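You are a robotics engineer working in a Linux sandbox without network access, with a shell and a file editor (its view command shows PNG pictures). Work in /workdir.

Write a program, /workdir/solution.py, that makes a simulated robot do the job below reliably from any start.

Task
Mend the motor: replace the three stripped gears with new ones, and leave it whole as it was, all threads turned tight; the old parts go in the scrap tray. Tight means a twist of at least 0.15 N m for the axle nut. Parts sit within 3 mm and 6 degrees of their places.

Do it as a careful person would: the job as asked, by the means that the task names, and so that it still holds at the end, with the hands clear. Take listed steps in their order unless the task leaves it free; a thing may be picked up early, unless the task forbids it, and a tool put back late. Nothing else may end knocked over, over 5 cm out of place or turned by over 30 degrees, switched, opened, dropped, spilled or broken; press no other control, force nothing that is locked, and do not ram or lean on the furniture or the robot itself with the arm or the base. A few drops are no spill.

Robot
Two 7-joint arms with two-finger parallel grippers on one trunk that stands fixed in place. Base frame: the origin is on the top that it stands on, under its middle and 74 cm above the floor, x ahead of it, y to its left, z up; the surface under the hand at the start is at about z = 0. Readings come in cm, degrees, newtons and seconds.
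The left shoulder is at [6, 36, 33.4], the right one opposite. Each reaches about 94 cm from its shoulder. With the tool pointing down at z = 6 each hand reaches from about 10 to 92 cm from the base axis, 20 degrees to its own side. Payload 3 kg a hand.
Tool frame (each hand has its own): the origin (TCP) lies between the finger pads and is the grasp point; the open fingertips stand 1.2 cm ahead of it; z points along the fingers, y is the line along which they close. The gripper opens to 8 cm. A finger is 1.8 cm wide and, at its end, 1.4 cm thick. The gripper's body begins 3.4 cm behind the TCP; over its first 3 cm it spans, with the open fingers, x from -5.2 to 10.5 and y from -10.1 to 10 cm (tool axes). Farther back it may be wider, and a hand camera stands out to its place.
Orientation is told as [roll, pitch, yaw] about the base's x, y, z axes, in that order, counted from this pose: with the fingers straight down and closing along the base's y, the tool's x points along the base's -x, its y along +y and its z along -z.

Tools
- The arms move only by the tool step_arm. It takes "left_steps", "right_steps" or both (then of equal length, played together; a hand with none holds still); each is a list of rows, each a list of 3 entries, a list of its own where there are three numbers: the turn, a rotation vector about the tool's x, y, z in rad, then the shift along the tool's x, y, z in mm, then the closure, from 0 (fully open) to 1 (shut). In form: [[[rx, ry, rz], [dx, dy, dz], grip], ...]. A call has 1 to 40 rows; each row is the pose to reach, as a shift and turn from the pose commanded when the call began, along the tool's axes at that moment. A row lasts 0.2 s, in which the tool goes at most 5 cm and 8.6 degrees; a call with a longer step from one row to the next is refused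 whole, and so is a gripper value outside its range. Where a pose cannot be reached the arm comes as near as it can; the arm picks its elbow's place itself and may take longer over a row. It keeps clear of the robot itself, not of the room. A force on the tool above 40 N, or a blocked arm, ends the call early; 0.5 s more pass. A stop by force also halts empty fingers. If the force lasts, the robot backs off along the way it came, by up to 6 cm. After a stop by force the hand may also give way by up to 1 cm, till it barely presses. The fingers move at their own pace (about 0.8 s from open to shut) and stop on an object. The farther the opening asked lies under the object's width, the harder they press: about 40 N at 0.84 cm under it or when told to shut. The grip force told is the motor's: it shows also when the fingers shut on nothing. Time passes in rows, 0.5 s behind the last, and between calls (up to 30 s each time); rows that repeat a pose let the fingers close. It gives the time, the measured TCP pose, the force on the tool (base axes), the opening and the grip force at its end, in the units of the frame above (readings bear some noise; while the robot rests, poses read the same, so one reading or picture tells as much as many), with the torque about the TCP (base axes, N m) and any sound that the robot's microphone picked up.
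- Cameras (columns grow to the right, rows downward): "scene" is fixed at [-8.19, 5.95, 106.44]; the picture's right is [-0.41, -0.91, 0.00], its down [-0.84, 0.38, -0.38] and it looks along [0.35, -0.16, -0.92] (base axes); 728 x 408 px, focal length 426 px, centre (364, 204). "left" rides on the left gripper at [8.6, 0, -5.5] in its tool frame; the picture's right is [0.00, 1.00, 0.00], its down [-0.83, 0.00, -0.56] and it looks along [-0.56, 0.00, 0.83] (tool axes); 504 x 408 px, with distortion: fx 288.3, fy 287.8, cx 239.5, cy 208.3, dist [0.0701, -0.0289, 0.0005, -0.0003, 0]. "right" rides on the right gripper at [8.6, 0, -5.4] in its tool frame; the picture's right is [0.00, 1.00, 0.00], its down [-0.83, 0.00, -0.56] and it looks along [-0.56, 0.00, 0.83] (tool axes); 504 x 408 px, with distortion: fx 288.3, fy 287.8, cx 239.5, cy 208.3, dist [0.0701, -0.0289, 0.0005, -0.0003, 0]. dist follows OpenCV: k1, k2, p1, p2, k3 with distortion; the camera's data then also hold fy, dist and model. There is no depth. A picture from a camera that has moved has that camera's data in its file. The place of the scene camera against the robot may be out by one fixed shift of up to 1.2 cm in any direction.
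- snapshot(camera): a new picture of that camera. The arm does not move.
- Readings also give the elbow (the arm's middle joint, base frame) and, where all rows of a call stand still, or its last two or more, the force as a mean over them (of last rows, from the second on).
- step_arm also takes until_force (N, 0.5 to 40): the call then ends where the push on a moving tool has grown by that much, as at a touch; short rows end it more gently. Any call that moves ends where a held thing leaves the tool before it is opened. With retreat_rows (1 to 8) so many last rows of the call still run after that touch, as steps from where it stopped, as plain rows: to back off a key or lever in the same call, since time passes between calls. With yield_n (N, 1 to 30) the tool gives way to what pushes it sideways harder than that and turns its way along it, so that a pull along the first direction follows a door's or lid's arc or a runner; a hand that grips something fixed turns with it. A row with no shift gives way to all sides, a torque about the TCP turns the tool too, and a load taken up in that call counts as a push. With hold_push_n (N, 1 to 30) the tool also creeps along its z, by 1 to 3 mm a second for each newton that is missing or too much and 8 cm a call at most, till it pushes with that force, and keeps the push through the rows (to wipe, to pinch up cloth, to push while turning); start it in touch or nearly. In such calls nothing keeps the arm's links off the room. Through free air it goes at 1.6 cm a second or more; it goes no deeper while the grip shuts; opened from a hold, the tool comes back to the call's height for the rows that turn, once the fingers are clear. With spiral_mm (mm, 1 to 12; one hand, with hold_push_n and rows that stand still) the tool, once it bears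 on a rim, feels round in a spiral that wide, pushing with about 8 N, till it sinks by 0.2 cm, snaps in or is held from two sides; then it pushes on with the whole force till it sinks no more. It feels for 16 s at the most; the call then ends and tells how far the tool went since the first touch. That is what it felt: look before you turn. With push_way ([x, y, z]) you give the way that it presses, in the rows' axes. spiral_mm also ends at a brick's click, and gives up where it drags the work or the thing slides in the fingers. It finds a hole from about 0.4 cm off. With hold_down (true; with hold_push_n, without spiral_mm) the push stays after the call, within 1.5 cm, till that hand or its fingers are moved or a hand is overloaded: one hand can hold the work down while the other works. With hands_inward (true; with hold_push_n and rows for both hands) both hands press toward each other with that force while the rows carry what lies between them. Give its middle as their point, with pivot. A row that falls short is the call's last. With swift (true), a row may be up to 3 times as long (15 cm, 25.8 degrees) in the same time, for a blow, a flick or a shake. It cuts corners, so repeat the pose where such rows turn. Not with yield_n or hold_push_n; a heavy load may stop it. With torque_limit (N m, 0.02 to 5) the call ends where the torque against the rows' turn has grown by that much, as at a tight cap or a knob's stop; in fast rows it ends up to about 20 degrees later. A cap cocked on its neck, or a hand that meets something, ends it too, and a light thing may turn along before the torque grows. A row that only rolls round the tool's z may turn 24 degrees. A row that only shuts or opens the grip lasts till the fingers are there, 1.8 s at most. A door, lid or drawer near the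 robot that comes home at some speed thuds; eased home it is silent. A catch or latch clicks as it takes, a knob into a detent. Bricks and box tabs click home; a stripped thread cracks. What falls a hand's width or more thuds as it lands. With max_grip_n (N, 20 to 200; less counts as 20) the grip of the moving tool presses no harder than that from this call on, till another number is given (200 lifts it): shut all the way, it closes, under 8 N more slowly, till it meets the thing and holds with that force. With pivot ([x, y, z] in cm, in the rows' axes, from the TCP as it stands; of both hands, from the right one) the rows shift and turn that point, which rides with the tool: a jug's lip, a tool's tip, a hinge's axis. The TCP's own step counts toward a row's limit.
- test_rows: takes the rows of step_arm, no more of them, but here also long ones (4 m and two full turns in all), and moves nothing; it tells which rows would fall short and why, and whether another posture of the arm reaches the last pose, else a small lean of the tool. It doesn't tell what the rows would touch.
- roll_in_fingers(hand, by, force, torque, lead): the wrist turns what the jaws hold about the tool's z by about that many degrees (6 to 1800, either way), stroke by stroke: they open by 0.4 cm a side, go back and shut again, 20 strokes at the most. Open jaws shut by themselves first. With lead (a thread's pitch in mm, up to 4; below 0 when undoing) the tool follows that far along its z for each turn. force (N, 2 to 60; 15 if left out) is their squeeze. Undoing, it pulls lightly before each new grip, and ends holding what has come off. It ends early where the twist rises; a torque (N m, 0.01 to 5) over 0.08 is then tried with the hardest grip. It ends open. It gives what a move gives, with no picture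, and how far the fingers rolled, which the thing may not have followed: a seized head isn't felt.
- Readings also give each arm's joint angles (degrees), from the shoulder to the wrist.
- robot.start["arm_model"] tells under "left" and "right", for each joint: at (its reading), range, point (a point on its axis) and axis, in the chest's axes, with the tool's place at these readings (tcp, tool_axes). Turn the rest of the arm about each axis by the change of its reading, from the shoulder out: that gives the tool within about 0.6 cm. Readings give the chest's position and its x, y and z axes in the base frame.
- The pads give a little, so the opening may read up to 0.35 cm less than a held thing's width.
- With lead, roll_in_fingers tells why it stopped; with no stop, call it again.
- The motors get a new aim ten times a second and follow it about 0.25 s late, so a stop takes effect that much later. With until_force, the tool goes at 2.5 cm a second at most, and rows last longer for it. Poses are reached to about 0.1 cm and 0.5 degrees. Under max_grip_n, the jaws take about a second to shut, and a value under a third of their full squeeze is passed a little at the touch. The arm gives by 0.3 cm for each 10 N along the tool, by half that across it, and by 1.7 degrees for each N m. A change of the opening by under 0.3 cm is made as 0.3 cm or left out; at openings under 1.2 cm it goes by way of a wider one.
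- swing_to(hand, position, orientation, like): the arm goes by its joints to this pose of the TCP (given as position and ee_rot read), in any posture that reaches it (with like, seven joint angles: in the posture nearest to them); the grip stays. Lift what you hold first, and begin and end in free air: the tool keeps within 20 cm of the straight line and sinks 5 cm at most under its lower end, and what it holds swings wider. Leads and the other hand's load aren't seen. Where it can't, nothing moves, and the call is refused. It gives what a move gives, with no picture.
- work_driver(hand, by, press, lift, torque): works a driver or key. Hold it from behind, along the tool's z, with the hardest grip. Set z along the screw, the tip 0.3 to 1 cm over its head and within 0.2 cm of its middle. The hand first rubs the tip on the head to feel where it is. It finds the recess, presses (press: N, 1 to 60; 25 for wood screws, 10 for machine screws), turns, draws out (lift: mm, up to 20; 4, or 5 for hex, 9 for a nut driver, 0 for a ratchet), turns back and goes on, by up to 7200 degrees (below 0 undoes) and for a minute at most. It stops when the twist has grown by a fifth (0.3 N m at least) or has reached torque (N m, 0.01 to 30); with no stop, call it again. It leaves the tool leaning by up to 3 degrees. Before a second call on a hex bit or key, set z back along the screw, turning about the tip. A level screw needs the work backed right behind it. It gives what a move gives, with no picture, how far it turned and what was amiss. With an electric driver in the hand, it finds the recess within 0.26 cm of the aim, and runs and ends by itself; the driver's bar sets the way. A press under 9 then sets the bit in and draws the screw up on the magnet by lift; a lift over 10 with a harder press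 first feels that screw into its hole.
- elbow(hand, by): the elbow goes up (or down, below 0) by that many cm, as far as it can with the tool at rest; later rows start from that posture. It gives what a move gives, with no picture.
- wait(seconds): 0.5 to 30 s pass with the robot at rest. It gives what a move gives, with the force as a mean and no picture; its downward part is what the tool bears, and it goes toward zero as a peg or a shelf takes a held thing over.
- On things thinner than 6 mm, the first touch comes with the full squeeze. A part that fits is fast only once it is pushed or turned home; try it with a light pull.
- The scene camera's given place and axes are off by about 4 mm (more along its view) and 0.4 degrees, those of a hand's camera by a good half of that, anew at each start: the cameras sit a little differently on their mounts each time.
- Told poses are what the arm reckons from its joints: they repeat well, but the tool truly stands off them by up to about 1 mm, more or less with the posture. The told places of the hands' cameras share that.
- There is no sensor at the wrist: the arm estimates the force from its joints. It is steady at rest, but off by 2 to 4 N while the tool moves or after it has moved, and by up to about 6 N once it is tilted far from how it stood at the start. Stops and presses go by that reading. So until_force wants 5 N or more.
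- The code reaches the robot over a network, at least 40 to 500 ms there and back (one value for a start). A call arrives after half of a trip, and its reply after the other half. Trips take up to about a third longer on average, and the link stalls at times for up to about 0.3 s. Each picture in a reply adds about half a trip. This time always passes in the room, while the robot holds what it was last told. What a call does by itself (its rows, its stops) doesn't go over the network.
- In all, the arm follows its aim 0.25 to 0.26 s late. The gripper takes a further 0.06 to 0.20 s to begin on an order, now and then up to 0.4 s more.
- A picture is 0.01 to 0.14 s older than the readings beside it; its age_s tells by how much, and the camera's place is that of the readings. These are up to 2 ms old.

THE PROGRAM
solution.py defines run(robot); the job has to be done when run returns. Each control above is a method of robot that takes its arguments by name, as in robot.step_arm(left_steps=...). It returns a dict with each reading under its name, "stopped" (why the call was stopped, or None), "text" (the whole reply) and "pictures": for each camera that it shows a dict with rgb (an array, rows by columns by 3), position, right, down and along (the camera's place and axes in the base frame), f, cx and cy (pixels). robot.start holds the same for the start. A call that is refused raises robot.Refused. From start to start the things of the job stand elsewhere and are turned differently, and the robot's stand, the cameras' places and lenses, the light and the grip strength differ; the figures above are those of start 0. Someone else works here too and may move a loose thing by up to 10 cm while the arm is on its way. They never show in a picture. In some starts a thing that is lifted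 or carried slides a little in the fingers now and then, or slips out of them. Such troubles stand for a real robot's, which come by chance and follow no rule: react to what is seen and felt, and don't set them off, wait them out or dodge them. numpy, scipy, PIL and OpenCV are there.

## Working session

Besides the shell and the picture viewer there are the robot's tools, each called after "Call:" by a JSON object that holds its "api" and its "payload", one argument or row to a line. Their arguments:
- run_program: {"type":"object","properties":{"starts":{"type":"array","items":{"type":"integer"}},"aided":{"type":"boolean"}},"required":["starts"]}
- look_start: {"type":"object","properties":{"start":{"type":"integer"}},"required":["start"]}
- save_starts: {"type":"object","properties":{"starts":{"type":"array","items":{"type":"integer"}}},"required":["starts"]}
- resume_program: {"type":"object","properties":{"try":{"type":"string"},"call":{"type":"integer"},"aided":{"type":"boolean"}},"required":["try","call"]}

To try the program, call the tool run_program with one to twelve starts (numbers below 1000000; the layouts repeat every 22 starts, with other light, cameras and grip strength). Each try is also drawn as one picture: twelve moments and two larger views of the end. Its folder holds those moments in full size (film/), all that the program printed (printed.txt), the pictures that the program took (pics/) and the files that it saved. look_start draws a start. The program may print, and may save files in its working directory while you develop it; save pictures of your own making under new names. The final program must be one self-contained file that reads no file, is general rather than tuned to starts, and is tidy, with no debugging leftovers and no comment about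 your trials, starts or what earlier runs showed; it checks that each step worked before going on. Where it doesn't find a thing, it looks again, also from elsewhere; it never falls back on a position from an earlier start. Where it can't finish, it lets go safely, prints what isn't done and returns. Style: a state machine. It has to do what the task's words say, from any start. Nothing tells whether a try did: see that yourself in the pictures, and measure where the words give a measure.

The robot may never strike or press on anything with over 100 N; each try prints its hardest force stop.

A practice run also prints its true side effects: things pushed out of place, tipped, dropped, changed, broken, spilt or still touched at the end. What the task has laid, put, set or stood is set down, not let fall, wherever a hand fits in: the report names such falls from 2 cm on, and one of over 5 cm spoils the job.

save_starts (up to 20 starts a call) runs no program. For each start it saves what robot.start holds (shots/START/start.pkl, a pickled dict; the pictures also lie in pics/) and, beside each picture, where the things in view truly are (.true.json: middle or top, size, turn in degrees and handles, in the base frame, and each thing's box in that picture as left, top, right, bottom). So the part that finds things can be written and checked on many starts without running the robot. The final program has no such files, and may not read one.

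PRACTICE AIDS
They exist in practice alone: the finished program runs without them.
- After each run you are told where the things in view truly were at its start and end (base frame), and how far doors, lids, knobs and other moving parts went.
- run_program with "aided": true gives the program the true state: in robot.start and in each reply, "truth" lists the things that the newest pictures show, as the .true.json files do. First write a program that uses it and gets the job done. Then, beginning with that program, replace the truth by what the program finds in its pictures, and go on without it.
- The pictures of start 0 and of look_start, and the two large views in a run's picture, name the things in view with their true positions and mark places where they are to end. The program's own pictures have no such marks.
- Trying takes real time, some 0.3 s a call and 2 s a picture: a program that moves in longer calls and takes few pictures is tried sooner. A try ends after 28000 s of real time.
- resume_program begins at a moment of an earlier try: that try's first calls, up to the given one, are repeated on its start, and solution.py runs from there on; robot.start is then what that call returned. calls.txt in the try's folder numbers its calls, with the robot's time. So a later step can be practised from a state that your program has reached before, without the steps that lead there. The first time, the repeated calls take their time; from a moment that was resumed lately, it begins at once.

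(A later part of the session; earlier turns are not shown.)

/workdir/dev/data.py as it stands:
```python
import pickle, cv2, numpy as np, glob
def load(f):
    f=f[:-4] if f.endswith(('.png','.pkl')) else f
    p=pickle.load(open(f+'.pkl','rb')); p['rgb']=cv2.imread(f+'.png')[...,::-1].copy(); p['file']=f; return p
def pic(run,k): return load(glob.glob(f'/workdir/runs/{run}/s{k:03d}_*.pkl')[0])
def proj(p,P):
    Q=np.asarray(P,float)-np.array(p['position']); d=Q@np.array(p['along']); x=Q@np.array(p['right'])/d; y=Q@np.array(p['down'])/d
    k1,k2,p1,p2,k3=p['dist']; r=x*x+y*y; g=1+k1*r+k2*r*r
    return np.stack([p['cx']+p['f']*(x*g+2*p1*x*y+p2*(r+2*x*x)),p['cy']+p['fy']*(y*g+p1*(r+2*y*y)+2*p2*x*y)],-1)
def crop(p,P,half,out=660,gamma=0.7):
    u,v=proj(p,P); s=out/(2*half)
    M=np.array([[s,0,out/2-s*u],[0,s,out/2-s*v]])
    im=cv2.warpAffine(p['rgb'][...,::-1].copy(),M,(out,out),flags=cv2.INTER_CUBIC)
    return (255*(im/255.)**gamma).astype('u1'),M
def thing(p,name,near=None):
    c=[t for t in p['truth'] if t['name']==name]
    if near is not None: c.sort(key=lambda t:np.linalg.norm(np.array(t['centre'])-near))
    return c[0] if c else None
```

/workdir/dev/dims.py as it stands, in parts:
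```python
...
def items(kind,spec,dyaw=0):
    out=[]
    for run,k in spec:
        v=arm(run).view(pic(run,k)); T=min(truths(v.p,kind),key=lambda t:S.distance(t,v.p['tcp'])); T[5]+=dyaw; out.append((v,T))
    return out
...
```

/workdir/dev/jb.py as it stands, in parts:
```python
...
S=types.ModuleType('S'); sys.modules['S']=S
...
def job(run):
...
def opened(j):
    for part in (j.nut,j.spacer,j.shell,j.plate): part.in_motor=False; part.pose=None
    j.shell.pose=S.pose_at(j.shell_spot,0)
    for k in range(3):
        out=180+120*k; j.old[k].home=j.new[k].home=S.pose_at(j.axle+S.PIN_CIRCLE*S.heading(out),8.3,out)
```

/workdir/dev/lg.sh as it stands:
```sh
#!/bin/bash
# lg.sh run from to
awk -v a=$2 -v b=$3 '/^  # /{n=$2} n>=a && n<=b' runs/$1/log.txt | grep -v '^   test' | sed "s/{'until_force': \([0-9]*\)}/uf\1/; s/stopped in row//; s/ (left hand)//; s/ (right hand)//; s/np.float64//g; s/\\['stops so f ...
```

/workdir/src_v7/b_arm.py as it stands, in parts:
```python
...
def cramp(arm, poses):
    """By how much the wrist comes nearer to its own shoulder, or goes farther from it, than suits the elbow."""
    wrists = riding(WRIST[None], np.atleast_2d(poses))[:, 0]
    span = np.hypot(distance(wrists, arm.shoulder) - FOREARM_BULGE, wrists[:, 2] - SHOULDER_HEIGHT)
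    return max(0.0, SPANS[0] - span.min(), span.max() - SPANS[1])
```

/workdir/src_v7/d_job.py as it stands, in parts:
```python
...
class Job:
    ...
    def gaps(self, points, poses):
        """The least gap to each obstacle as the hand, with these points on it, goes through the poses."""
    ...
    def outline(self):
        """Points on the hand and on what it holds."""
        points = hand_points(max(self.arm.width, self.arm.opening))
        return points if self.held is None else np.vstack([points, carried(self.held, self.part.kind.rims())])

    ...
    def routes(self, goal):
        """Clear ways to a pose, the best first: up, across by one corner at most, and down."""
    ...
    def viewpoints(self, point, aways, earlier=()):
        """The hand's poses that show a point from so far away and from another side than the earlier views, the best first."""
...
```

```bash
cd /workdir && cat > dev/t40.py <<'EOF'
from jb import *
run='037_start244'
j=job(run); opened(j)
j.moves=[(j.new[2],j.fit)]
j.arm.pose=np.array([26.02,-35.6,9.52,0,25,-0.2]); j.arm.width=j.arm.opening=8
point=np.array([22.5,-35.5,2.9])
vp=j.viewpoints(point,0.6+np.array([6,9,12,17,23]),[0.0])
print(len(vp))
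for g in vp[:25]:
    t=time.time(); r=next(j.routes(g),None); print(g, S.cramp(j.arm,g), None if r is None else r[1], round(time.time()-t,2))
print(j.gaps(j.outline(), j.arm.pose))
EOF
python dev/t40.py
```

```text
3
[ 24.94 -39.72  14.53   0.    25.   -60.  ] 9.195527704133198 None 0.38
[ 25.99 -41.55  19.06   0.    25.   -60.  ] 11.36658252901806 None 0.44
[ 27.26 -43.75  24.5    0.    25.   -60.  ] 14.295492825959101 None 0.47
[11.05 28.67 33.77 53.92 54.72  3.22  2.36 30.1  33.76  7.17 30.39 13.39 18.69 50.71 56.61  7.87]
```

```bash
cd /workdir && dev/lg.sh 037_start262 255 275 260; grep -h "SURVEY" runs/037_start262/log.txt; echo; dev/lg.sh 037_start261 28 38 260
```

```text
  # 255 572.0 r1014   [60.31,49.69,3.62] [0.3,0.0,-25.6] [-0.2,-0.8,0.8] 5.72 [3.7,33.5,-16.0,122.9,19.9,25.8,-53.4]  
  # 256 574.2 r1016  uf7 [60.25,49.63,1.38] [0.3,0.0,-25.6] [-0.1,-1.6,1.0] 5.72 [2.4,36.5,-14.4,122.0,21.0,23.6,-54.2]  
  # 258 575.7 r1019   [60.3,49.73,1.38] [-0.1,-0.1,-25.5] [0.0,-1.1,0.1] 4.2 [1.9,36.5,-14.1,121.7,21.2,24.0,-54.6]  
STATE lift new gear
  # 259 577.2 r1022   [60.27,49.77,3.86] [-0.1,-0.1,-25.5] [-0.8,-0.9,-1.4] 4.2 [3.0,33.0,-15.6,123.0,19.6,26.3,-53.5]  
  # 260 578.2 r1023   [60.25,49.7,6.35] [-0.1,-0.1,-25.6] [-0.5,-1.4,-0.3] 4.2 [4.1,29.6,-17.1,124.0,17.8,28.7,-52.1]  
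STATE carry new gear
   pic s042_carry_new (call 261)
  . HELD [ 0.01 -0.04 -1.38  0.14  0.04 30.22] [ 0.18  0.02 -1.38  0.13  0.03 30.6 ]
STATE fit new gear
  # 262 579.5 r1027 elbow {'by': 15} [60.26,49.7,6.34] [-0.1,-0.1,-25.6] [-0.5,-1.4,-0.3] 4.2 [4.1,29.6,-17.0,124.0,17.9,28.7,-52.1]  
  # 264 584.5 r1035   [32.78,32.6,28.04] [0.1,0.1,15.2] [0.1,-0.4,0.0] 4.2 [10.2,-51.4,-3.1,169.5,-2.9,62.1,24.8]  
  # 265 588.5 r1043   [16.67,4.73,19.01] [-0.6,-0.4,56.0] [-0.6,-0.1,1.3] 4.2 [26.1,-35.2,53.2,165.2,39.7,45.0,99.3]  
   pic s043_fit_new (call 266)
  . HELD [ 0.18  0.02 -1.38  0.13  0.03 30.6 ] [ 0.18  0.03 -1.38  0.13  0.04 30.  ]
  # 267 590.4 r1047   [16.61,4.74,12.91] [0.0,-0.2,56.5] [-0.8,-0.8,0.0] 4.2 [18.0,-19.7,63.6,166.5,39.2,28.4,101.0]  
  # 268 591.6 r1049   [16.56,4.75,12.01] [-0.2,0.2,56.4] [-0.7,-1.6,-0.5] 4.2 [16.3,-16.8,65.3,166.9,38.5,25.0,101.3]  
  # 269 593.8 r1054  uf7 [16.6,4.76,11.56] [0.2,-0.4,56.4] [-1.0,2.1,1.9] 4.2 [14.0,-15.5,67.1,166.6,36.4,24.2,102.7] STOP  9: touch 
SPIRAL new gear [ 0.01  0.03 -0.12  0.3  -0.3  -0.  ]
HARD step_arm [' trunk or arm so far: 44 N', ' the hardest at 40 N']
  # 270 598.1 r1065  {'hold_push_n': 8, 'spiral_mm': 3, 'push_way': [0.006981260297961551, -0.0034905663505110296, 0.9999695385116512]} [16.62,4.81,9.59] [0.3,0.0,56.4] [1.2,-0.3,0.8] 4.2 [4.4,-8.1,74.7,167.3,28.3,17.1,108.0] STOP  3: the force on the tool pas
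  # 271 598.6 r1067  uf10 [16.63,4.8,9.57] [0.1,0.0,56.2] [-1.0,1.9,3.5] 4.2 [4.2,-8.0,74.8,167.3,28.0,16.8,108.1] STOP  1: the force on the tool passed its limit at 40 N (the readings are from after the stop) 
  . FIT new gear [ 0.04  0.07 -0.11  0.2   0.1  -0.2 ]
  # 272 600.0 r1071   [16.58,4.8,9.53] [-0.1,0.1,56.3] [-0.4,-0.7,0.1] 5.41 [4.3,-7.8,74.8,167.5,28.2,16.2,108.1]  
  # 273 602.0 r1073   [16.52,4.82,19.16] [-0.1,0.2,56.3] [1.0,-0.8,-0.3] 5.4 [26.7,-35.5,52.3,165.2,40.1,45.7,99.2]  
STATE check_seat new gear
   pic s044_check_seat_new (call 274)
  . SEAT new gear [-0.03  0.02  0.   -0.   -0.    0.09]
STATE move_done new gear
STATE next_move retaining plate
STATE reach_for_loose_part retaining plate
  # 275 603.5 r1076 elbow {'by': 15} [16.57,4.78,19.19] [-0.1,0.1,56.3] [-0.2,-0.9,-0.3] 5.4 [43.7,-27.8,32.6,166.7,23.3,39.5,111.1]  
  . SURVEY [14.97  1.99  5.    0.01  0.03 10.05] [ 0.06  0.39 -0.26  0.21  0.07 -0.04] [24.13 25.18 -0.   -0.01 -0.01 85.67] [33.01  3.97 -0.   -0.   -0.01 -0.06] [42. 36.]

  # 28 47.2 r55   [15.16,-7.9,19.2] [0.2,0.0,-119.9] [-0.8,0.5,-0.2] 8.0 [77.3,-3.7,1.0,146.4,-0.1,37.1,-41.6]  
   pic s006_survey_axle (call 29)
  . SURVEY [14.96 -8.02  5.    0.03  0.05 10.15] [-0.17  0.11 -0.49 -0.26  0.31 -0.37] [19.23 15.75 -0.   -0.02  0.   70.75] [35.73 -5.98 -0.   -0.02  0.05 -6.34] [48. 30.]
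STATE next_move axle nut
STATE reach_into_motor axle nut
  # 31 55.7 r78   [14.91,-8.01,19.2] [0.2,0.0,-120.0] [-0.9,-0.2,-1.1] 3.24 [77.4,-3.6,1.2,146.4,-0.1,37.1,-41.3]  
STATE grasp axle nut
  # 32 56.5 r79   [15.02,-8.01,18.1] [-0.2,-0.3,-119.9] [-1.6,-0.4,-1.9] 3.24 [77.2,-2.1,1.1,146.6,0.7,35.3,-42.2]  
  # 33 58.8 r81  uf7 [14.93,-8.02,15.79] [0.2,0.1,-120.0] [-2.6,-0.3,0.6] 3.24 [77.1,1.2,1.5,147.1,-0.4,31.6,-41.1]  
STATE unscrew axle nut
  # 35 122.2 r228 roll_in_fingers {'by': -1080, 'force': 30, 'lead': -1.75} [15.01,-8.0,16.2] [-0.1,-0.2,19.6] [-1.2,0.5,-1.0] 2.95 [51.0,0.7,27.4,147.0,-1.0,32.3,98.8]  ['fingers rolled: -860.0', 'strokes: 6']
HARD roll_in_fingers [' the hardest at 40 N']
  # 36 159.2 r310 roll_in_fingers {'by': -1080, 'force': 30, 'lead': -1.75} [14.97,-8.01,16.39] [0.2,0.5,-160.7] [-1.8,1.8,-1.2] 1.84 [43.9,0.4,34.6,147.1,-1.4,32.5,-81.0] STOP the force on the tool passed its limit at 40 N (the readings are from after the sto
  # 37 222.5 r442 roll_in_fingers {'by': -1080, 'force': 30, 'lead': -1.75} [15.05,-7.99,16.84] [0.5,-1.2,18.9] [-1.0,-0.5,-1.3] 2.95 [40.0,-0.1,38.6,146.4,-1.9,34.3,99.1]  ['fingers rolled: -900.0', 'strokes: 6']
  # 38 239.1 r482 roll_in_fingers {'by': -1080, 'force': 30, 'lead': -1.75} [14.81,-8.03,17.41] [0.4,-1.2,18.7] [-0.3,0.6,-2.3] 1.84 [39.5,-1.2,39.5,146.3,-0.6,35.2,98.2] STOP it has come off its thread and is still held ['fingers rolled: -180.0', 'strokes: 2'
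STATE lift axle nut
```

```bash
cd /workdir && grep -il "trunk" runs/03[3-7]*/printed.txt runs/03[3-7]*/calls.txt runs/03[3-7]*/log.txt | head; tail -5 runs/037_start262/printed.txt; sed -n 268,272p runs/037_start262/calls.txt | cut -c1-400; cat > dev/t41.py <<'EOF'
import glob,re,sys,numpy as np
for d in sorted(sum([glob.glob('/workdir/runs/'+p) for p in sys.argv[1:]],[])):
    st='';worst={}
    for l in open(d+'/log.txt'):
        if l.startswith('STATE'): st=' '.join(l.split()[1:3])
        elif l.startswith('  # '):
            m=re.findall(r'\[([-0-9.,]+)\]',l)
            j=[x for x in m if x.count(',')==6]; p=[x for x in m if x.count(',')==2]
            if j and len(p)>=3:
                j=np.array(j[0].split(','),float); p=np.array(p[-3].split(','),float)
                if abs(j[2])>45 and p[2]<18 and abs(j[2])>worst.get(st,(0,))[0]: worst[st]=(abs(j[2]),l.split()[1],p.round().tolist(),j[3])
    print(d[-12:],worst)
EOF
python dev/t41.py '03[3467]*' | cut -c1-330
```

```text
runs/033_start207/log.txt
runs/037_start262/log.txt
FOUND [53.81 43.98  0.    0.    0.   69.03]
The motor is mended.
268 591.6 s step_arm
269 593.8 s step_arm
270 598.1 s step_arm
271 598.6 s step_arm
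272 600.0 s step_arm
033_start170 {'grasp stripped': (np.float64(110.4), '153', [17.0, -5.0, 10.0], np.float64(147.2)), 'lift stripped': (np.float64(101.8), '156', [17.0, -5.0, 12.0], np.float64(148.1)), 'scrap stripped': (np.float64(49.6), '167', [20.0, 23.0, 9.0], np.float64(171.0)), 'reach_for_loose_part new': (np.float64(140.4), '233', [60.0, 36
033_start171 {'grasp stripped': (np.float64(122.3), '153', [17.0, -5.0, 10.0], np.float64(149.7)), 'lift stripped': (np.float64(107.5), '156', [17.0, -5.0, 12.0], np.float64(150.2)), 'fit new': (np.float64(121.1), '229', [17.0, -5.0, 10.0], np.float64(149.3)), 'fit retaining': (np.float64(45.7), '249', [15.0, -8.0, 17.0], np.flo
033_start174 {'unscrew axle': (np.float64(58.8), '32', [15.0, 2.0, 16.0], np.float64(162.2)), 'grasp stripped': (np.float64(60.0), '156', [17.0, 5.0, 10.0], np.float64(168.3)), 'lift stripped': (np.float64(54.4), '159', [17.0, 5.0, 12.0], np.float64(167.9)), 'reach_for_loose_part axle': (np.float64(52.2), '324', [40.0, 34.0, 8.0
033_start190 {'grasp axle': (np.float64(55.6), '58', [32.0, 12.0, 4.0], np.float64(163.8)), 'reach_for_loose_part axle': (np.float64(72.0), '56', [32.0, 12.0, 8.0], np.float64(166.2)), 'lift axle': (np.float64(66.3), '63', [32.0, 12.0, 7.0], np.float64(165.9)), 'set_aside axle': (np.float64(137.1), '71', [60.0, 46.0, 2.0], np.fl
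033_start191 {'unscrew axle': (np.float64(58.8), '34', [15.0, 2.0, 17.0], np.float64(162.2)), 'reach_for_loose_part retaining': (np.float64(49.3), '256', [54.0, 58.0, 8.0], np.float64(96.4)), 'grasp retaining': (np.float64(46.5), '258', [54.0, 58.0, 4.0], np.float64(95.2)), 'lift retaining': (np.float64(48.4), '263', [54.0, 58.0
033_start192 {'grasp stripped': (np.float64(122.7), '154', [17.0, -5.0, 10.0], np.float64(149.6)), 'lift stripped': (np.float64(108.8), '157', [17.0, -5.0, 12.0], np.float64(150.5)), 'reach_for_loose_part new': (np.float64(55.5), '172', [23.0, -21.0, 10.0], np.float64(113.9)), 'grasp new': (np.float64(51.3), '174', [23.0, -21.0,
033_start193 {'grasp stripped': (np.float64(122.9), '155', [17.0, -5.0, 10.0], np.float64(149.7)), 'lift stripped': (np.float64(108.6), '156', [17.0, -5.0, 12.0], np.float64(150.6)), 'fit new': (np.float64(120.3), '225', [17.0, -5.0, 10.0], np.float64(149.3)), 'fit retaining': (np.float64(45.5), '246', [15.0, -8.0, 17.0], np.flo
033_start195 {'grasp stripped': (np.float64(121.9), '155', [17.0, -5.0, 10.0], np.float64(149.5)), 'lift stripped': (np.float64(108.0), '158', [17.0, -5.0, 12.0], np.float64(150.5)), 'fit new': (np.float64(116.0), '230', [17.0, -5.0, 10.0], np.float64(148.5)), 'fit retaining': (np.float64(50.1), '250', [15.0, -8.0, 17.0], np.flo
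033_start201 {'unscrew axle': (np.float64(58.5), '34', [15.0, 2.0, 17.0], np.float64(162.3)), 'grasp stripped': (np.float64(47.0), '154', [17.0, 5.0, 10.0], np.float64(168.3)), 'reach_for_loose_part new': (np.float64(48.9), '170', [21.0, -15.0, 16.0], np.float64(129.2)), 'fit new': (np.float64(94.3), '248', [17.0, 5.0, 10.0], np
033_start207 {'grasp axle': (np.float64(85.6), '368', [15.0, -8.0, 16.0], np.float64(146.5)), 'grasp stripped': (np.float64(122.9), '155', [17.0, -5.0, 10.0], np.float64(149.7)), 'lift stripped': (np.float64(109.1), '158', [17.0, -5.0, 12.0], np.float64(150.7)), 'reach_for_loose_part new': (np.float64(125.0), '243', [64.0, 38.0,
033_start208 {'unscrew axle': (np.float64(81.8), '40', [15.0, 12.0, 18.0], np.float64(136.3)), 'grasp spacer': (np.float64(66.2), '59', [15.0, 12.0, 17.0], np.float64(138.8)), 'lift spacer': (np.float64(67.1), '63', [15.0, 12.0, 17.0], np.float64(138.7)), 'grasp hub': (np.float64(120.9), '80', [15.0, 12.0, 13.0], np.float64(138.
033_start210 {'unscrew axle': (np.float64(60.0), '32', [15.0, 2.0, 16.0], np.float64(162.5)), 'grasp stripped': (np.float64(53.4), '155', [17.0, 5.0, 10.0], np.float64(168.5)), 'lift stripped': (np.float64(49.1), '158', [17.0, 5.0, 12.0], np.float64(168.1)), 'search spacer': (np.float64(136.6), '321', [57.0, 36.0, 7.0], np.float
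034_start155 {'grasp stripped': (np.float64(112.8), '167', [17.0, -5.0, 10.0], np.float64(147.9)), 'lift stripped': (np.float64(102.7), '170', [17.0, -5.0, 12.0], np.float64(148.9)), 'scrap stripped': (np.float64(46.6), '180', [22.0, 15.0, 8.0], np.float64(172.3)), 'reach_for_loose_part new': (np.float64(46.6), '182', [22.0, 15.
034_start157 {'unscrew axle': (np.float64(56.6), '38', [15.0, 2.0, 17.0], np.float64(161.7)), 'scrap stripped': (np.float64(66.1), '169', [19.0, 21.0, 9.0], np.float64(170.4)), 'grasp stripped': (np.float64(72.8), '195', [17.0, 5.0, 10.0], np.float64(167.8)), 'lift stripped': (np.float64(63.7), '198', [17.0, 5.0, 12.0], np.float
034_start159 {'grasp stripped': (np.float64(122.0), '165', [17.0, -5.0, 10.0], np.float64(149.8)), 'lift stripped': (np.float64(108.2), '168', [17.0, -5.0, 12.0], np.float64(150.6)), 'fit new': (np.float64(117.8), '242', [17.0, -5.0, 10.0], np.float64(148.7))}
034_start165 {'unscrew axle': (np.float64(59.1), '39', [15.0, 2.0, 17.0], np.float64(162.1)), 'grasp stripped': (np.float64(68.4), '168', [17.0, 5.0, 10.0], np.float64(167.7)), 'lift stripped': (np.float64(60.8), '169', [17.0, 5.0, 12.0], np.float64(167.2)), 'reach_for_loose_part retaining': (np.float64(46.1), '246', [56.0, 60.0
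034_start170 {'scrap stripped': (np.float64(54.4), '161', [22.0, 16.0, 8.0], np.float64(173.5)), 'reach_into_motor stripped': (np.float64(54.4), '163', [22.0, 16.0, 8.0], np.float64(173.5)), 'grasp stripped': (np.float64(110.3), '167', [17.0, -5.0, 10.0], np.float64(147.4)), 'lift stripped': (np.float64(101.6), '170', [17.0, -5.
034_start180 {'unscrew axle': (np.float64(57.5), '38', [15.0, 2.0, 17.0], np.float64(162.4)), 'grasp stripped': (np.float64(45.4), '148', [17.0, -1.0, 12.0], np.float64(159.2)), 'lift stripped': (np.float64(46.0), '152', [17.0, -1.0, 12.0], np.float64(159.1))}
034_start184 {'unscrew axle': (np.float64(57.3), '38', [15.0, 2.0, 17.0], np.float64(162.0)), 'grasp stripped': (np.float64(77.4), '168', [17.0, 5.0, 10.0], np.float64(167.0)), 'lift stripped': (np.float64(67.3), '171', [17.0, 5.0, 12.0], np.float64(166.6)), 'reach_for_loose_part retaining': (np.float64(48.6), '249', [54.0, 58.0
034_start190 {'grasp stripped': (np.float64(124.3), '166', [17.0, -5.0, 10.0], np.float64(149.9)), 'lift stripped': (np.float64(109.4), '169', [17.0, -5.0, 12.0], np.float64(150.8)), 'fit new': (np.float64(111.7), '245', [16.0, -5.0, 10.0], np.float64(147.5))}
034_start191 {'unscrew axle': (np.float64(57.6), '39', [15.0, 2.0, 17.0], np.float64(161.4)), 'grasp stripped': (np.float64(68.7), '168', [17.0, 5.0, 10.0], np.float64(167.7)), 'lift stripped': (np.float64(60.9), '171', [17.0, 5.0, 12.0], np.float64(167.3)), 'reach_for_loose_part retaining': (np.float64(48.4), '249', [54.0, 58.0
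034_start201 {'unscrew axle': (np.float64(57.6), '37', [15.0, 2.0, 17.0], np.float64(162.0)), 'fit new': (np.float64(74.5), '262', [17.0, 5.0, 10.0], np.float64(167.1)), 'reach_for_loose_part hub': (np.float64(59.8), '292', [42.0, 36.0, 14.0], np.float64(162.4)), 'grasp hub': (np.float64(71.6), '294', [42.0, 36.0, 10.0], np.floa
034_start207 {'grasp stripped': (np.float64(116.4), '168', [17.0, -5.0, 10.0], np.float64(148.6)), 'lift stripped': (np.float64(105.5), '171', [17.0, -5.0, 12.0], np.float64(149.6)), 'reach_for_loose_part new': (np.float64(54.8), '186', [23.0, -21.0, 10.0], np.float64(114.3)), 'grasp new': (np.float64(50.7), '188', [23.0, -21.0,
034_start208 {'unscrew axle': (np.float64(80.1), '47', [15.0, 12.0, 18.0], np.float64(137.8)), 'grasp spacer': (np.float64(53.2), '66', [15.0, 12.0, 17.0], np.float64(139.2)), 'lift spacer': (np.float64(53.1), '70', [15.0, 12.0, 17.0], np.float64(139.3)), 'grasp hub': (np.float64(54.3), '88', [15.0, 12.0, 15.0], np.float64(139.1
036_start240 {'unscrew axle': (np.float64(56.7), '39', [15.0, 2.0, 17.0], np.float64(161.8)), 'grasp stripped': (np.float64(61.0), '167', [17.0, 5.0, 10.0], np.float64(168.1)), 'lift stripped': (np.float64(54.9), '170', [17.0, 5.0, 12.0], np.float64(167.7)), 'fit new': (np.float64(74.8), '267', [17.0, 5.0, 10.0], np.float64(167.
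036_start241 {'scrap stripped': (np.float64(45.6), '142', [26.0, 12.0, 8.0], np.float64(170.9)), 'reach_into_motor stripped': (np.float64(45.6), '144', [26.0, 12.0, 8.0], np.float64(170.9)), 'grasp stripped': (np.float64(113.7), '169', [17.0, -5.0, 10.0], np.float64(148.1)), 'lift stripped': (np.float64(103.7), '172', [17.0, -5.
036_start242 {'grasp stripped': (np.float64(116.2), '167', [17.0, -5.0, 10.0], np.float64(148.9)), 'lift stripped': (np.float64(105.1), '170', [17.0, -5.0, 12.0], np.float64(149.9)), 'reach_for_loose_part new': (np.float64(51.5), '186', [26.0, -21.0, 10.0], np.float64(112.9)), 'grasp new': (np.float64(47.5), '188', [26.0, -21.0,
036_start243 {'scrap stripped': (np.float64(55.5), '194', [22.0, 14.0, 8.0], np.float64(172.2)), 'reach_into_motor stripped': (np.float64(52.0), '156', [23.0, 10.0, 8.0], np.float64(171.6)), 'grasp stripped': (np.float64(110.4), '183', [17.0, -5.0, 10.0], np.float64(147.1)), 'lift stripped': (np.float64(101.9), '184', [17.0, -5.
036_start244 {'grasp stripped': (np.float64(110.6), '186', [17.0, -5.0, 10.0], np.float64(147.4)), 'lift stripped': (np.float64(101.8), '187', [17.0, -5.0, 12.0], np.float64(148.3)), 'scrap stripped': (np.float64(55.2), '177', [22.0, 17.0, 8.0], np.float64(170.2)), 'reach_into_motor stripped': (np.float64(55.2), '179', [22.0, 17
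036_start245 {'unscrew axle': (np.float64(56.7), '39', [15.0, 2.0, 17.0], np.float64(162.0)), 'grasp stripped': (np.float64(46.7), '165', [17.0, 5.0, 10.0], np.float64(168.5)), 'fit new': (np.float64(79.6), '266', [17.0, 5.0, 10.0], np.float64(166.8)), 'reach_for_loose_part hub': (np.float64(53.1), '299', [38.0, 34.0, 14.0], np.
036_start246 {'unscrew axle': (np.float64(57.3), '39', [15.0, 2.0, 17.0], np.float64(161.7)), 'grasp stripped': (np.float64(68.5), '178', [17.0, 5.0, 10.0], np.float64(167.7)), 'lift stripped': (np.float64(60.8), '181', [17.0, 5.0, 12.0], np.float64(167.1))}
036_start247 {'grasp stripped': (np.float64(122.2), '169', [17.0, -5.0, 10.0], np.float64(149.6)), 'lift stripped': (np.float64(108.6), '170', [17.0, -5.0, 12.0], np.float64(150.4)), 'reach_for_loose_part new': (np.float64(46.0), '228', [24.0, -39.0, 10.0], np.float64(59.5)), 'fit new': (np.float64(117.5), '245', [17.0, -5.0, 10
036_start248 {'grasp stripped': (np.float64(124.1), '169', [17.0, -5.0, 10.0], np.float64(149.7)), 'lift stripped': (np.float64(108.5), '170', [17.0, -5.0, 12.0], np.float64(150.5)), 'fit new': (np.float64(120.2), '247', [17.0, -5.0, 10.0], np.float64(149.0)), 'fit spacer': (np.float64(57.2), '317', [15.0, -8.0, 17.0], np.float6
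036_start249 {'grasp hub': (np.float64(46.2), '77', [15.0, -8.0, 15.0], np.float64(147.0)), 'lift hub': (np.float64(46.6), '81', [15.0, -8.0, 15.0], np.float64(147.3)), 'grasp stripped': (np.float64(122.5), '166', [17.0, -5.0, 10.0], np.float64(149.5)), 'lift stripped': (np.float64(107.5), '169', [17.0, -5.0, 12.0], np.float64(1
036_start250 {'unscrew axle': (np.float64(59.0), '38', [15.0, 2.0, 17.0], np.float64(162.1)), 'grasp stripped': (np.float64(62.7), '169', [17.0, 5.0, 10.0], np.float64(168.0)), 'lift stripped': (np.float64(56.5), '170', [17.0, 5.0, 12.0], np.float64(167.6)), 'reach_for_loose_part retaining': (np.float64(47.2), '249', [54.0, 58.0
036_start251 {'grasp stripped': (np.float64(119.1), '168', [17.0, -5.0, 10.0], np.float64(149.2)), 'lift stripped': (np.float64(106.9), '171', [17.0, -5.0, 12.0], np.float64(150.4)), 'reach_for_loose_part new': (np.float64(51.1), '186', [23.0, -21.0, 10.0], np.float64(115.1)), 'grasp new': (np.float64(47.0), '188', [23.0, -21.0,
037_start244 {'lift hub': (np.float64(45.3), '82', [15.0, -8.0, 15.0], np.float64(147.0)), 'search stripped': (np.float64(71.1), '181', [14.0, 7.0, 10.0], np.float64(163.3)), 'grasp stripped': (np.float64(122.4), '289', [17.0, -5.0, 10.0], np.float64(149.6)), 'lift stripped': (np.float64(108.7), '292', [17.0, -5.0, 12.0], np.flo
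037_start252 {'unscrew axle': (np.float64(81.6), '47', [15.0, 12.0, 17.0], np.float64(136.4)), 'grasp spacer': (np.float64(52.7), '66', [15.0, 12.0, 16.0], np.float64(139.5)), 'lift spacer': (np.float64(53.3), '70', [15.0, 12.0, 17.0], np.float64(139.1)), 'grasp hub': (np.float64(53.7), '88', [15.0, 12.0, 15.0], np.float64(138.8
037_start253 {'unscrew axle': (np.float64(58.1), '39', [15.0, 2.0, 17.0], np.float64(161.7)), 'grasp stripped': (np.float64(65.1), '170', [17.0, 5.0, 10.0], np.float64(167.9)), 'lift stripped': (np.float64(58.4), '173', [17.0, 5.0, 12.0], np.float64(167.5)), 'scrap stripped': (np.float64(46.1), '184', [26.0, 30.0, 8.0], np.float
037_start254 {'unscrew axle': (np.float64(57.8), '38', [15.0, 2.0, 17.0], np.float64(162.0)), 'grasp stripped': (np.float64(74.0), '167', [17.0, 5.0, 10.0], np.float64(167.4)), 'lift stripped': (np.float64(73.6), '149', [17.0, -1.0, 12.0], np.float64(158.9)), 'search spacer': (np.float64(82.0), '375', [34.0, 29.0, 7.0], np.float
037_start255 {'scrap stripped': (np.float64(51.1), '185', [22.0, 15.0, 8.0], np.float64(172.4)), 'reach_into_motor stripped': (np.float64(50.2), '164', [18.0, 7.0, 8.0], np.float64(170.1)), 'grasp stripped': (np.float64(110.6), '169', [17.0, -5.0, 10.0], np.float64(147.1)), 'lift stripped': (np.float64(101.8), '172', [17.0, -5.0
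037_start256 {'grasp stripped': (np.float64(124.3), '167', [17.0, -5.0, 10.0], np.float64(150.0)), 'lift stripped': (np.float64(108.6), '170', [17.0, -5.0, 12.0], np.float64(150.7)), 'fit new': (np.float64(111.0), '247', [17.0, -5.0, 10.0], np.float64(147.8))}
037_start257 {'unscrew axle': (np.float64(57.9), '39', [15.0, 2.0, 17.0], np.float64(161.8)), 'grasp stripped': (np.float64(64.8), '171', [17.0, 5.0, 10.0], np.float64(167.9)), 'lift stripped': (np.float64(58.2), '174', [17.0, 5.0, 12.0], np.float64(167.4)), 'reach_for_loose_part retaining': (np.float64(130.9), '252', [54.0, 58.
037_start258 {'grasp stripped': (np.float64(123.0), '170', [17.0, -5.0, 10.0], np.float64(149.8)), 'lift stripped': (np.float64(108.8), '173', [17.0, -5.0, 12.0], np.float64(150.8)), 'reach_for_loose_part new': (np.float64(53.8), '188', [23.0, -21.0, 10.0], np.float64(114.4)), 'grasp new': (np.float64(49.7), '190', [23.0, -21.0,
037_start259 {'grasp stripped': (np.float64(114.3), '166', [17.0, -5.0, 10.0], np.float64(148.2)), 'lift stripped': (np.float64(103.9), '169', [17.0, -5.0, 12.0], np.float64(149.3)), 'fit new': (np.float64(120.8), '245', [17.0, -5.0, 10.0], np.float64(149.8))}
037_start260 {'grasp stripped': (np.float64(117.0), '171', [17.0, -5.0, 10.0], np.float64(148.8)), 'lift stripped': (np.float64(105.6), '172', [17.0, -5.0, 12.0], np.float64(149.6)), 'reach_for_loose_part retaining': (np.float64(55.3), '252', [56.0, 44.0, 16.0], np.float64(113.2)), 'grasp retaining': (np.float64(46.8), '255', [5
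037_start261 {'grasp stripped': (np.float64(123.1), '168', [17.0, -5.0, 10.0], np.float64(149.7)), 'lift stripped': (np.float64(109.1), '171', [17.0, -5.0, 12.0], np.float64(150.6)), 'reach_for_loose_part retaining': (np.float64(54.1), '253', [56.0, 44.0, 16.0], np.float64(114.1)), 'grasp retaining': (np.float64(45.5), '256', [5
037_start262 {'unscrew axle': (np.float64(57.4), '39', [15.0, 2.0, 17.0], np.float64(161.8)), 'grasp stripped': (np.float64(65.2), '171', [17.0, 5.0, 10.0], np.float64(167.9)), 'lift stripped': (np.float64(58.1), '172', [17.0, 5.0, 12.0], np.float64(167.4)), 'set_aside new': (np.float64(126.1), '246', [60.0, 50.0, 1.0], np.float
```

```bash
cd /workdir && grep -m2 -B3 -i "trunk" runs/033_start207/log.txt | sed 's/np.float64//g' | cut -c1-420; python - <<'EOF'
import pickle
s=pickle.load(open('/workdir/shots/0/start.pkl','rb'))
m=s['arm_model']['left']
print(m if not isinstance(m,dict) else {k:(v if k!='joints' else '') for k,v in m.items()})
for j in (m['joints'] if isinstance(m,dict) and 'joints' in m else []): print(j)
EOF
```

```text
  # 226 630.6 r855   [60.14,35.76,7.76] [-0.2,-18.6,90.1] [0.2,0.0,0.1] 4.21 [-105.8,-64.1,111.9,123.1,58.6,47.9,61.2]  ['the left forearm leant on something, up to 18 N']
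   pic s039_set_aside_new (call 227)
  . HELD [ -0.37  -0.01  -1.53   1.31 -18.95 176.  ] [ -0.39  -0.01  -1.53   1.38 -18.94 175.78]
  # 228 632.6 r858   [60.45,35.65,7.51] [-0.7,-18.2,90.3] [-0.6,-0.1,0.5] 4.21 [-106.3,-64.1,112.4,122.7,59.3,47.4,61.1] STOP stopped in row 2 (left hand): the arm was blocked (forearm on something outside) ['the left forearm leant on something, up to 41 N', 'hardest press of base, trunk or arm so far: 39 N', 'stops so far: 1']
set_aside: stopped in row 2 (left hand): the arm was blocked (forearm on something outside); the commanded pose is now the measured one
STATE recover new gear
   pic s040_recover_new (call 229)
  # 231 635.5 r863   [60.37,35.62,9.51] [-0.7,-18.2,90.3] [0.4,-0.3,-0.2] 4.21 [-104.7,-62.8,109.8,123.5,57.5,49.0,61.4]  ['the left forearm leant on something, up to 5 N', 'hardest press of base, trunk or arm so far: 39 N', 'stops so far: 1']
{'at': [34.37, 0.21, 5.88, 113.04, 0.01, 66.79, 40.25], 'range': [[-164.0, 164.0], [-99.0, 99.0], [-164.0, 164.0], [6.0, 174.0], [-164.0, 164.0], [-33.0, 179.0], [-209.0, 119.0]], 'point': [[6.0, 36.0, 0.0], [6.0, 36.0, 0.0], [6.1, 35.93, 31.6], [12.39, 30.6, 31.57], [41.8, 5.7, 23.99], [41.8, 5.7, 23.99], [48.51, 0.01, 13.29]], 'axis': [[0.0, 0.0, -1.0], [0.5645, 0.8254, 0.0], [-0.0031, 0.0021, -1.0], [0.6462, 0.7632, -0.0004], [-0.7011, 0.5938, 0.3948], [0.6461, 0.7632, -0.0006], [0.001, -0.0001, 1.0]], 'slides': [False, False, False, False, False, False, False], 'tcp': [48.5, 0.01, 3.29], 'tool_axes': [[-1.0, 0.0, 0.001], [0.0, 1.0, 0.0001], [-0.001, 0.0001, -1.0]]}
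```

```bash
cd /workdir && dev/lg.sh 037_start258 164 173 150; dev/lg.sh 037_start257 166 175 150;  dev/lg.sh 036_start240 260 270 250; ls runs/037_start262/film
```

```text
  # 165 446.3 r753 elbow {'by': 15} [21.02,18.36,8.48] [-0.1,23.9,-89.9] [0.6,-0.5,-0.6] 5.42 [29.9,-7.9,27.3,172.2,-15.8,36.1,-19.1]  
  # 167 451.4 r757   [17.43,-0.79,19.14] [0.4,4.4,23.9] [0.9,0.8,1.2] 5.42 [28.2,-18.9,46.4,156.5,28.6,40.2,74.4]  
  # 168 453.1 r759   [16.77,-5.08,19.2] [-0.2,0.2,49.5] [0.7,-0.3,0.5] 5.42 [17.4,-14.2,60.0,150.3,20.1,38.3,110.3]  
STATE grasp stripped gear
  # 169 454.9 r760   [16.71,-5.12,11.96] [0.0,0.0,49.3] [0.5,0.1,0.5] 5.42 [-35.7,-10.9,115.1,151.0,22.7,26.1,108.5]  
  # 170 457.1 r762  uf7 [16.63,-5.09,9.62] [-0.1,0.0,49.3] [0.5,-0.3,-0.3] 5.42 [-41.1,-17.1,123.0,149.8,35.6,24.9,99.4]  
  # 172 459.0 r765   [16.63,-5.09,9.62] [-0.1,0.0,49.3] [0.6,-0.4,0.0] 4.21 [-41.1,-17.1,123.0,149.8,35.7,24.9,99.4]  
STATE lift stripped gear
  # 173 460.6 r767   [16.63,-5.04,12.18] [-0.1,0.0,49.3] [2.1,0.7,-0.6] 4.21 [-28.5,-13.6,108.8,150.8,28.5,27.6,104.4]  
  # 166 472.1 r777 elbow {'by': 15} [22.86,21.09,9.02] [-0.2,35.6,-105.0] [-0.2,-1.1,-1.2] 5.41 [34.3,-5.8,22.3,170.3,-34.3,45.6,-18.1]  
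  # 168 477.7 r783   [17.93,8.21,19.19] [0.1,7.2,17.7] [1.6,1.2,0.5] 5.41 [36.9,-33.4,32.6,169.5,34.9,46.3,56.6]  
  # 169 479.7 r785   [16.73,4.94,19.15] [-0.1,-0.1,49.8] [0.5,-0.8,-0.8] 5.41 [30.0,-33.3,48.2,165.7,36.0,43.9,95.3]  
STATE grasp stripped gear
  # 170 481.5 r787   [16.69,4.87,11.92] [-0.1,-0.1,49.7] [1.2,0.3,-0.6] 5.41 [20.7,-14.5,59.3,167.5,32.6,23.4,98.6]  
  # 171 483.9 r789  uf7 [16.65,4.94,9.74] [0.3,0.3,50.2] [1.1,0.4,-1.2] 5.41 [12.7,-6.8,64.8,167.9,24.0,16.4,104.5]  
  # 173 485.9 r792   [16.67,4.94,9.74] [0.2,0.3,50.2] [1.2,0.7,-1.5] 4.22 [12.7,-6.8,64.8,167.9,24.0,16.4,104.5]  
STATE lift stripped gear
  # 174 487.7 r795   [16.67,4.95,12.22] [0.2,0.3,50.3] [1.2,1.1,-2.0] 4.22 [21.8,-15.6,58.2,167.4,34.1,24.8,97.8]  
  # 175 489.5 r798   [16.68,4.95,18.81] [0.3,0.3,50.2] [2.1,0.6,-1.2] 4.22 [29.6,-32.5,48.6,165.7,36.5,43.4,95.2]  
STATE carry stripped gear
   pic s026_carry_stripped (call 176)
  . HELD [ 0.01 -0.05 -1.44 -0.25 -0.26  9.7 ] [ 0.07  0.01 -1.44 -0.25 -0.26  9.94]
STATE scrap stripped gear
  # 260 631.8 r625   [16.6,4.98,19.02] [0.3,-0.1,46.8] [-0.1,0.8,1.2] 4.22 [26.5,-35.1,52.3,165.2,39.4,45.8,89.9]  
   pic s043_fit_new (call 261)
  . HELD [ 0.08  0.02 -1.43 -0.3  -0.11 -0.35] [ 0.1   0.02 -1.43 -0.3  -0.11 -0.2 ]
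  # 262 634.2 r628   [16.67,4.79,12.99] [0.3,-0.1,46.8] [0.1,1.6,0.2] 4.22 [17.8,-20.2,63.6,166.4,39.6,29.2,90.7]  
  # 263 635.6 r629   [16.61,4.88,12.11] [0.5,0.5,46.8] [0.6,0.5,0.6] 4.22 [16.2,-17.2,64.9,166.6,39.2,26.3,90.6]  
  # 264 638.0 r631  uf7 [16.67,4.87,11.61] [0.5,0.4,46.7] [-0.2,0.7,0.6] 4.22 [14.5,-15.5,66.3,166.7,37.9,24.6,91.4] STOP  8: touch 
SPIRAL new gear [ 0.04  0.03 -0.12  0.2   0.29 -0.03]
  # 265 644.6 r641  {'hold_push_n': 8, 'spiral_mm': 3, 'push_way': [-0.006981260297961551, -0.008726322838859494, 0.9999375546974743]} [16.67,4.93,9.53] [0.0,0.0,46.6] [0.0,0.5,1.9] 4.22 [4.3,-8.0,74.7,167.5,28.4,16.5,98.1] STOP  3: the force on the 
  # 266 645.6 r642  uf10 [16.65,4.87,9.61] [0.1,0.0,46.6] [0.7,1.9,-0.2] 4.22 [4.6,-8.3,74.5,167.4,28.6,17.0,98.0]  
  . FIT new gear [ 0.02  0.03 -0.12 -0.2  -0.11 -0.13]
  # 267 646.7 r643   [16.67,4.77,9.59] [0.1,0.0,46.6] [-0.3,0.2,0.4] 5.41 [4.2,-8.1,74.8,167.3,28.2,16.9,98.4]  
  # 268 648.9 r645   [16.66,4.84,19.15] [0.1,0.0,46.6] [-0.6,0.5,0.0] 5.41 [26.3,-35.3,52.4,165.0,39.7,45.9,89.5]  
STATE check_seat new gear
   pic s044_check_seat_new (call 269)
  . SEAT new gear [-0.    0.   -0.05 -0.   -0.    0.11]
STATE move_done new gear
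STATE next_move retaining plate
STATE reach_for_loose_part retaining plate
  # 270 651.5 r647 elbow {'by': 15} [16.66,4.83,19.19] [0.1,0.0,46.6] [0.5,0.1,-1.0] 5.41 [65.5,-24.6,6.6,167.3,4.6,37.3,114.5]  
00_0s.png
01_21s.png
02_47s.png
03_193s.png
04_251s.png
05_315s.png
06_371s.png
07_463s.png
08_545s.png
09_641s.png
10_792s.png
11_955s.png
```

```bash
cd /workdir && grep -A2 -h "^SPIRAL\|^CAUGHT" runs/03[3-7]*/log.txt | grep -v "^--" | grep -v "uf10\|until_force\|FIT" | sed "s/{'hold_push_n[^}]*}//; s/stopped in row//; s/(left hand)//" | cut -c1-330 | head -50
```

```text
SPIRAL new gear [-0.07  0.03 -0.14  0.12 -0.01 -0.18]
  # 186 509.9 r778   [11.53,-8.04,9.7] [-0.2,0.2,-177.5] [1.4,1.2,-0.3] 4.22 [20.3,20.9,56.5,145.6,-39.5,28.4,-66.4] STOP  3 : it sank and bears again, or is held from two sides ['the left tool went since the first touch: [-0.02, -0.01, -0.02]']
SPIRAL new gear [-0.   -0.02 -0.06 -0.09 -0.01 -0.04]
  # 253 622.5 r927   [16.69,-5.09,9.75] [0.3,0.2,73.1] [1.1,1.7,0.2] 4.22 [-5.3,33.9,71.8,146.8,-59.3,37.6,-170.6] STOP  3 : it sank and bears again, or is held from two sides ['the left tool went since the first touch: [-0.01, 0.07, -1.9]']
CAUGHT hub shell [ 0.03  0.01  0.68  0.11 -0.08 -0.06]
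  # 301 721.9 r1045   [14.97,-7.99,12.86] [0.0,-0.3,-120.3] [1.9,-0.1,-5.8] 3.38 [19.0,10.8,56.6,147.0,-19.0,28.1,-28.3] STOP  3 : it sank and bears again, or is held from two sides ['the left tool went since the first touch: [-0.06, 0.03, 0.02]']
SPIRAL new gear [-0.06 -0.1  -0.13 -0.31 -0.01  0.28]
  # 184 469.4 r691   [11.7,-7.98,9.61] [0.5,-0.1,-174.9] [1.5,0.2,1.2] 4.21 [22.7,19.4,53.9,146.4,-36.9,26.2,-66.1] STOP  3 : it sank and bears again, or is held from two sides ['the left tool went since the first touch: [-0.02, 0.08, -1.86]']
SPIRAL new gear [-0.01 -0.06 -0.14  0.2  -0.21  0.23]
  # 205 504.5 r738   [16.64,-10.87,9.7] [0.4,0.0,-62.0] [0.4,0.3,3.3] 4.21 [39.2,18.2,35.0,140.1,-24.3,27.0,32.8] STOP  3 : it sank and bears again, or is held from two sides ['the left tool went since the first touch: [0.01, -0.02, -0.02]']
SPIRAL new gear [ 0.05  0.05 -0.16 -0.11  0.09 -0.  ]
  # 227 539.7 r781   [16.71,-5.05,9.55] [0.2,-0.5,49.7] [0.2,0.6,2.4] 4.21 [-38.7,-18.9,120.8,149.2,38.0,26.4,98.2] STOP  3 : it sank and bears again, or is held from two sides ['the left tool went since the first touch: [0.03, 0.02, -1.88]']
SPIRAL spacer [ 0.03 -0.03 -0.06  0.2   0.3  -0.1 ]
  # 295 652.5 r914   [14.99,-8.03,14.4] [0.2,0.4,-120.1] [1.3,-0.6,0.6] 2.09 [45.9,3.9,32.1,147.1,-5.0,29.8,-37.8] STOP  3 : it sank and bears again, or is held from two sides ['the left tool went since the first touch: [-0.03, 0.02, -0.98]']
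SPIRAL new gear [ 0.01 -0.05 -0.05 -0.09  0.18  0.08]
  # 188 502.7 r743   [11.48,1.89,9.69] [-0.5,-0.1,-174.0] [-1.6,0.0,1.2] 4.22 [55.0,-1.4,26.5,165.5,2.6,16.3,-95.0] STOP  3 : it sank and bears again, or is held from two sides ['the left tool went since the first touch: [-0.22, -0.04, -1.99]']
SPIRAL new gear [-0.04 -0.03 -0.1  -0.2   0.19  0.15]
  # 251 610.4 r877   [16.61,4.79,9.68] [-0.4,0.2,46.2] [-1.0,0.1,1.6] 4.22 [39.3,-3.9,34.5,168.7,8.9,14.3,111.3] STOP  3 : it sank and bears again, or is held from two sides ['the left tool went since the first touch: [-0.06, -0.01, -1.88]']
SPIRAL new gear [ 0.01 -0.03 -0.18  0.02 -0.31  0.14]
  # 186 490.2 r772   [11.55,2.03,9.66] [-0.2,-0.2,176.4] [0.3,-2.3,1.5] 4.2 [70.4,-1.4,10.6,165.9,1.5,15.8,-104.0] STOP  3 : it sank and bears again, or is held from two sides ['the left tool went since the first touch: [0.02, 0.01, 0.01]']
SPIRAL new gear [-0.03  0.01 -0.07  0.07  0.05 -0.25]
  # 249 591.7 r911   [16.53,4.81,9.54] [-0.4,0.1,43.8] [2.1,-0.7,3.2] 4.2 [62.9,-3.1,9.0,168.8,1.6,13.9,114.1] STOP  3 : the force on the tool passed its limit at 40 N (the readings are from after the stop) ['the left tool went since the first touch: [-0.03, 0.02, 0.01]', 'stops so far: 1, the hardest at 40 N']
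CAUGHT retaining plate [ 0.04  0.02  3.26 -0.01  0.28 -0.45]
  # 273 642.4 r977   [15.08,1.95,11.58] [3.4,41.7,2.7] [0.8,-1.6,2.7] 2.83 [86.4,7.2,-25.1,148.8,45.0,59.6,26.5] STOP  3 : it sank and bears again, or is held from two sides ['the left tool went since the first touch: [-0.01, 0.05, -3.11]', 'stops so far: 1, the hardest at 40 N']
SPIRAL new gear [-0.04 -0.01 -0.23 -0.38 -0.01  0.02]
  # 187 526.0 r763   [11.76,-8.06,9.61] [-0.4,-0.7,-177.4] [-0.3,-0.9,0.6] 4.2 [19.2,21.8,57.1,145.4,-39.0,28.6,-67.5] STOP  3 : it sank and bears again, or is held from two sides ['the left tool went since the first touch: [0.02, 0.0, -0.07]']
SPIRAL new gear [ 0.02  0.05 -0.16 -0.1  -0.11  0.12]
  # 250 636.5 r887   [16.63,-5.15,9.64] [-0.2,0.3,51.4] [-0.3,1.5,4.1] 4.2 [-26.2,-30.5,110.4,147.2,56.7,34.7,87.3] STOP  3 : it sank and bears again, or is held from two sides ['the left tool went since the first touch: [-0.03, 0.02, -1.85]']
SPIRAL new gear [ 0.05 -0.   -0.14 -0.1  -0.41  0.12]
  # 207 533.7 r768   [16.66,-10.92,9.63] [0.3,0.1,-56.1] [2.3,2.1,0.3] 4.21 [40.4,18.1,33.9,140.0,-23.1,26.9,37.7] STOP  3 : it sank and bears again, or is held from two sides ['the left tool went since the first touch: [0.01, -0.03, -0.02]']
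SPIRAL new gear [-0.04  0.01 -0.16 -0.29  0.09  0.26]
  # 188 557.3 r775   [11.6,-8.01,9.75] [0.3,0.1,176.3] [-0.6,0.2,0.2] 4.21 [25.2,18.0,52.1,146.6,-34.2,25.8,-76.5] STOP  3 : it sank and bears again, or is held from two sides ['the left tool went since the first touch: [-0.02, 0.04, 0.01]']
SPIRAL new gear [ 0.07  0.06 -0.1   0.1  -0.01 -0.19]
  # 263 693.5 r927   [16.67,-5.1,9.75] [0.0,-0.3,84.8] [0.7,-1.7,-0.1] 4.21 [41.9,9.5,31.0,151.1,-13.7,21.6,-189.9] STOP  3 : it sank and bears again, or is held from two sides ['the left tool went since the first touch: [0.02, 0.04, -1.89]', 'hardest press of base, trunk or arm so far: 39 N', 'stops so far: 1']
SPIRAL new gear [-0.11 -0.02 -0.2  -0.02 -0.11  0.1 ]
  # 231 517.8 r797   [11.52,11.97,9.6] [0.2,0.5,177.3] [12.0,11.4,5.4] 4.2 [32.1,23.2,47.3,138.6,-36.1,30.3,-68.1]  ['the right tool went since the first touch: [-0.04, -0.03, -0.04]']
SPIRAL new gear [ 0.06 -0.07 -0.2   0.11 -0.01 -0.02]
  # 253 569.3 r877   [16.61,9.1,9.77] [-1.1,0.0,-53.5] [0.5,9.4,2.4] 4.22 [-34.7,-31.1,116.9,140.1,51.2,37.4,94.3]  ['the right tool went since the first touch: [0.0, -0.04, 0.04]']
SPIRAL new gear [-0.01 -0.03 -0.11 -0.3  -0.    0.22]
  # 186 505.5 r757   [11.56,2.04,9.65] [0.1,0.1,177.2] [0.8,-1.9,1.0] 4.21 [53.1,-1.6,28.4,166.1,2.6,15.2,-103.8] STOP  3 : it sank and bears again, or is held from two sides ['the left tool went since the first touch: [0.02, 0.03, -0.01]']
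SPIRAL new gear [ 0.04 -0.06 -0.13  0.1   0.2  -0.24]
  # 207 539.4 r799   [16.67,-0.92,9.71] [0.1,0.2,-55.9] [-0.6,-0.6,1.1] 4.2 [44.0,3.9,28.5,158.7,-5.9,18.2,22.2] STOP  3 : it sank and bears again, or is held from two sides ['the left tool went since the first touch: [0.02, 0.01, -1.86]']
SPIRAL new gear [ 0.03  0.03 -0.17  0.12  0.2  -0.17]
  # 243 571.8 r723   [16.65,-5.08,9.62] [-0.5,0.1,45.5] [0.5,1.7,2.0] 4.21 [-27.5,-28.4,111.7,147.8,54.3,32.5,82.9] STOP  3 : it sank and bears again, or is held from two sides ['the left tool went since the first touch: [-0.03, 0.0, -0.06]']
SPIRAL new gear [ 0.02  0.04 -0.14 -0.21 -0.22 -0.17]
  # 242 564.5 r687   [16.82,-4.94,9.53] [0.8,0.9,55.0] [-1.0,1.6,0.3] 4.22 [-35.6,-21.0,117.8,148.7,44.9,28.5,97.6] STOP  3 : it sank and bears again, or is held from two sides ['the left tool went since the first touch: [0.05, 0.05, -1.9]']
SPIRAL new gear [-0.06 -0.05 -0.19 -0.09  0.09  0.04]
  # 202 528.1 r628   [11.63,-8.02,9.64] [-0.1,0.2,-177.4] [1.6,2.1,-0.2] 4.22 [56.1,11.5,24.5,147.8,-13.1,22.4,-85.2] STOP  3 : it sank and bears again, or is held from two sides ['the left tool went since the first touch: [-0.03, -0.01, -0.01]']
SPIRAL new gear [ 0.02  0.02 -0.14  0.1  -0.01 -0.23]
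  # 270 645.7 r766   [16.62,-5.1,9.68] [-0.5,0.5,44.6] [1.6,2.1,-0.6] 4.22 [-27.7,-27.8,111.7,147.9,54.2,32.4,81.9] STOP  3 : it sank and bears again, or is held from two sides ['the left tool went since the first touch: [-0.02, 0.03, 0.01]']
```

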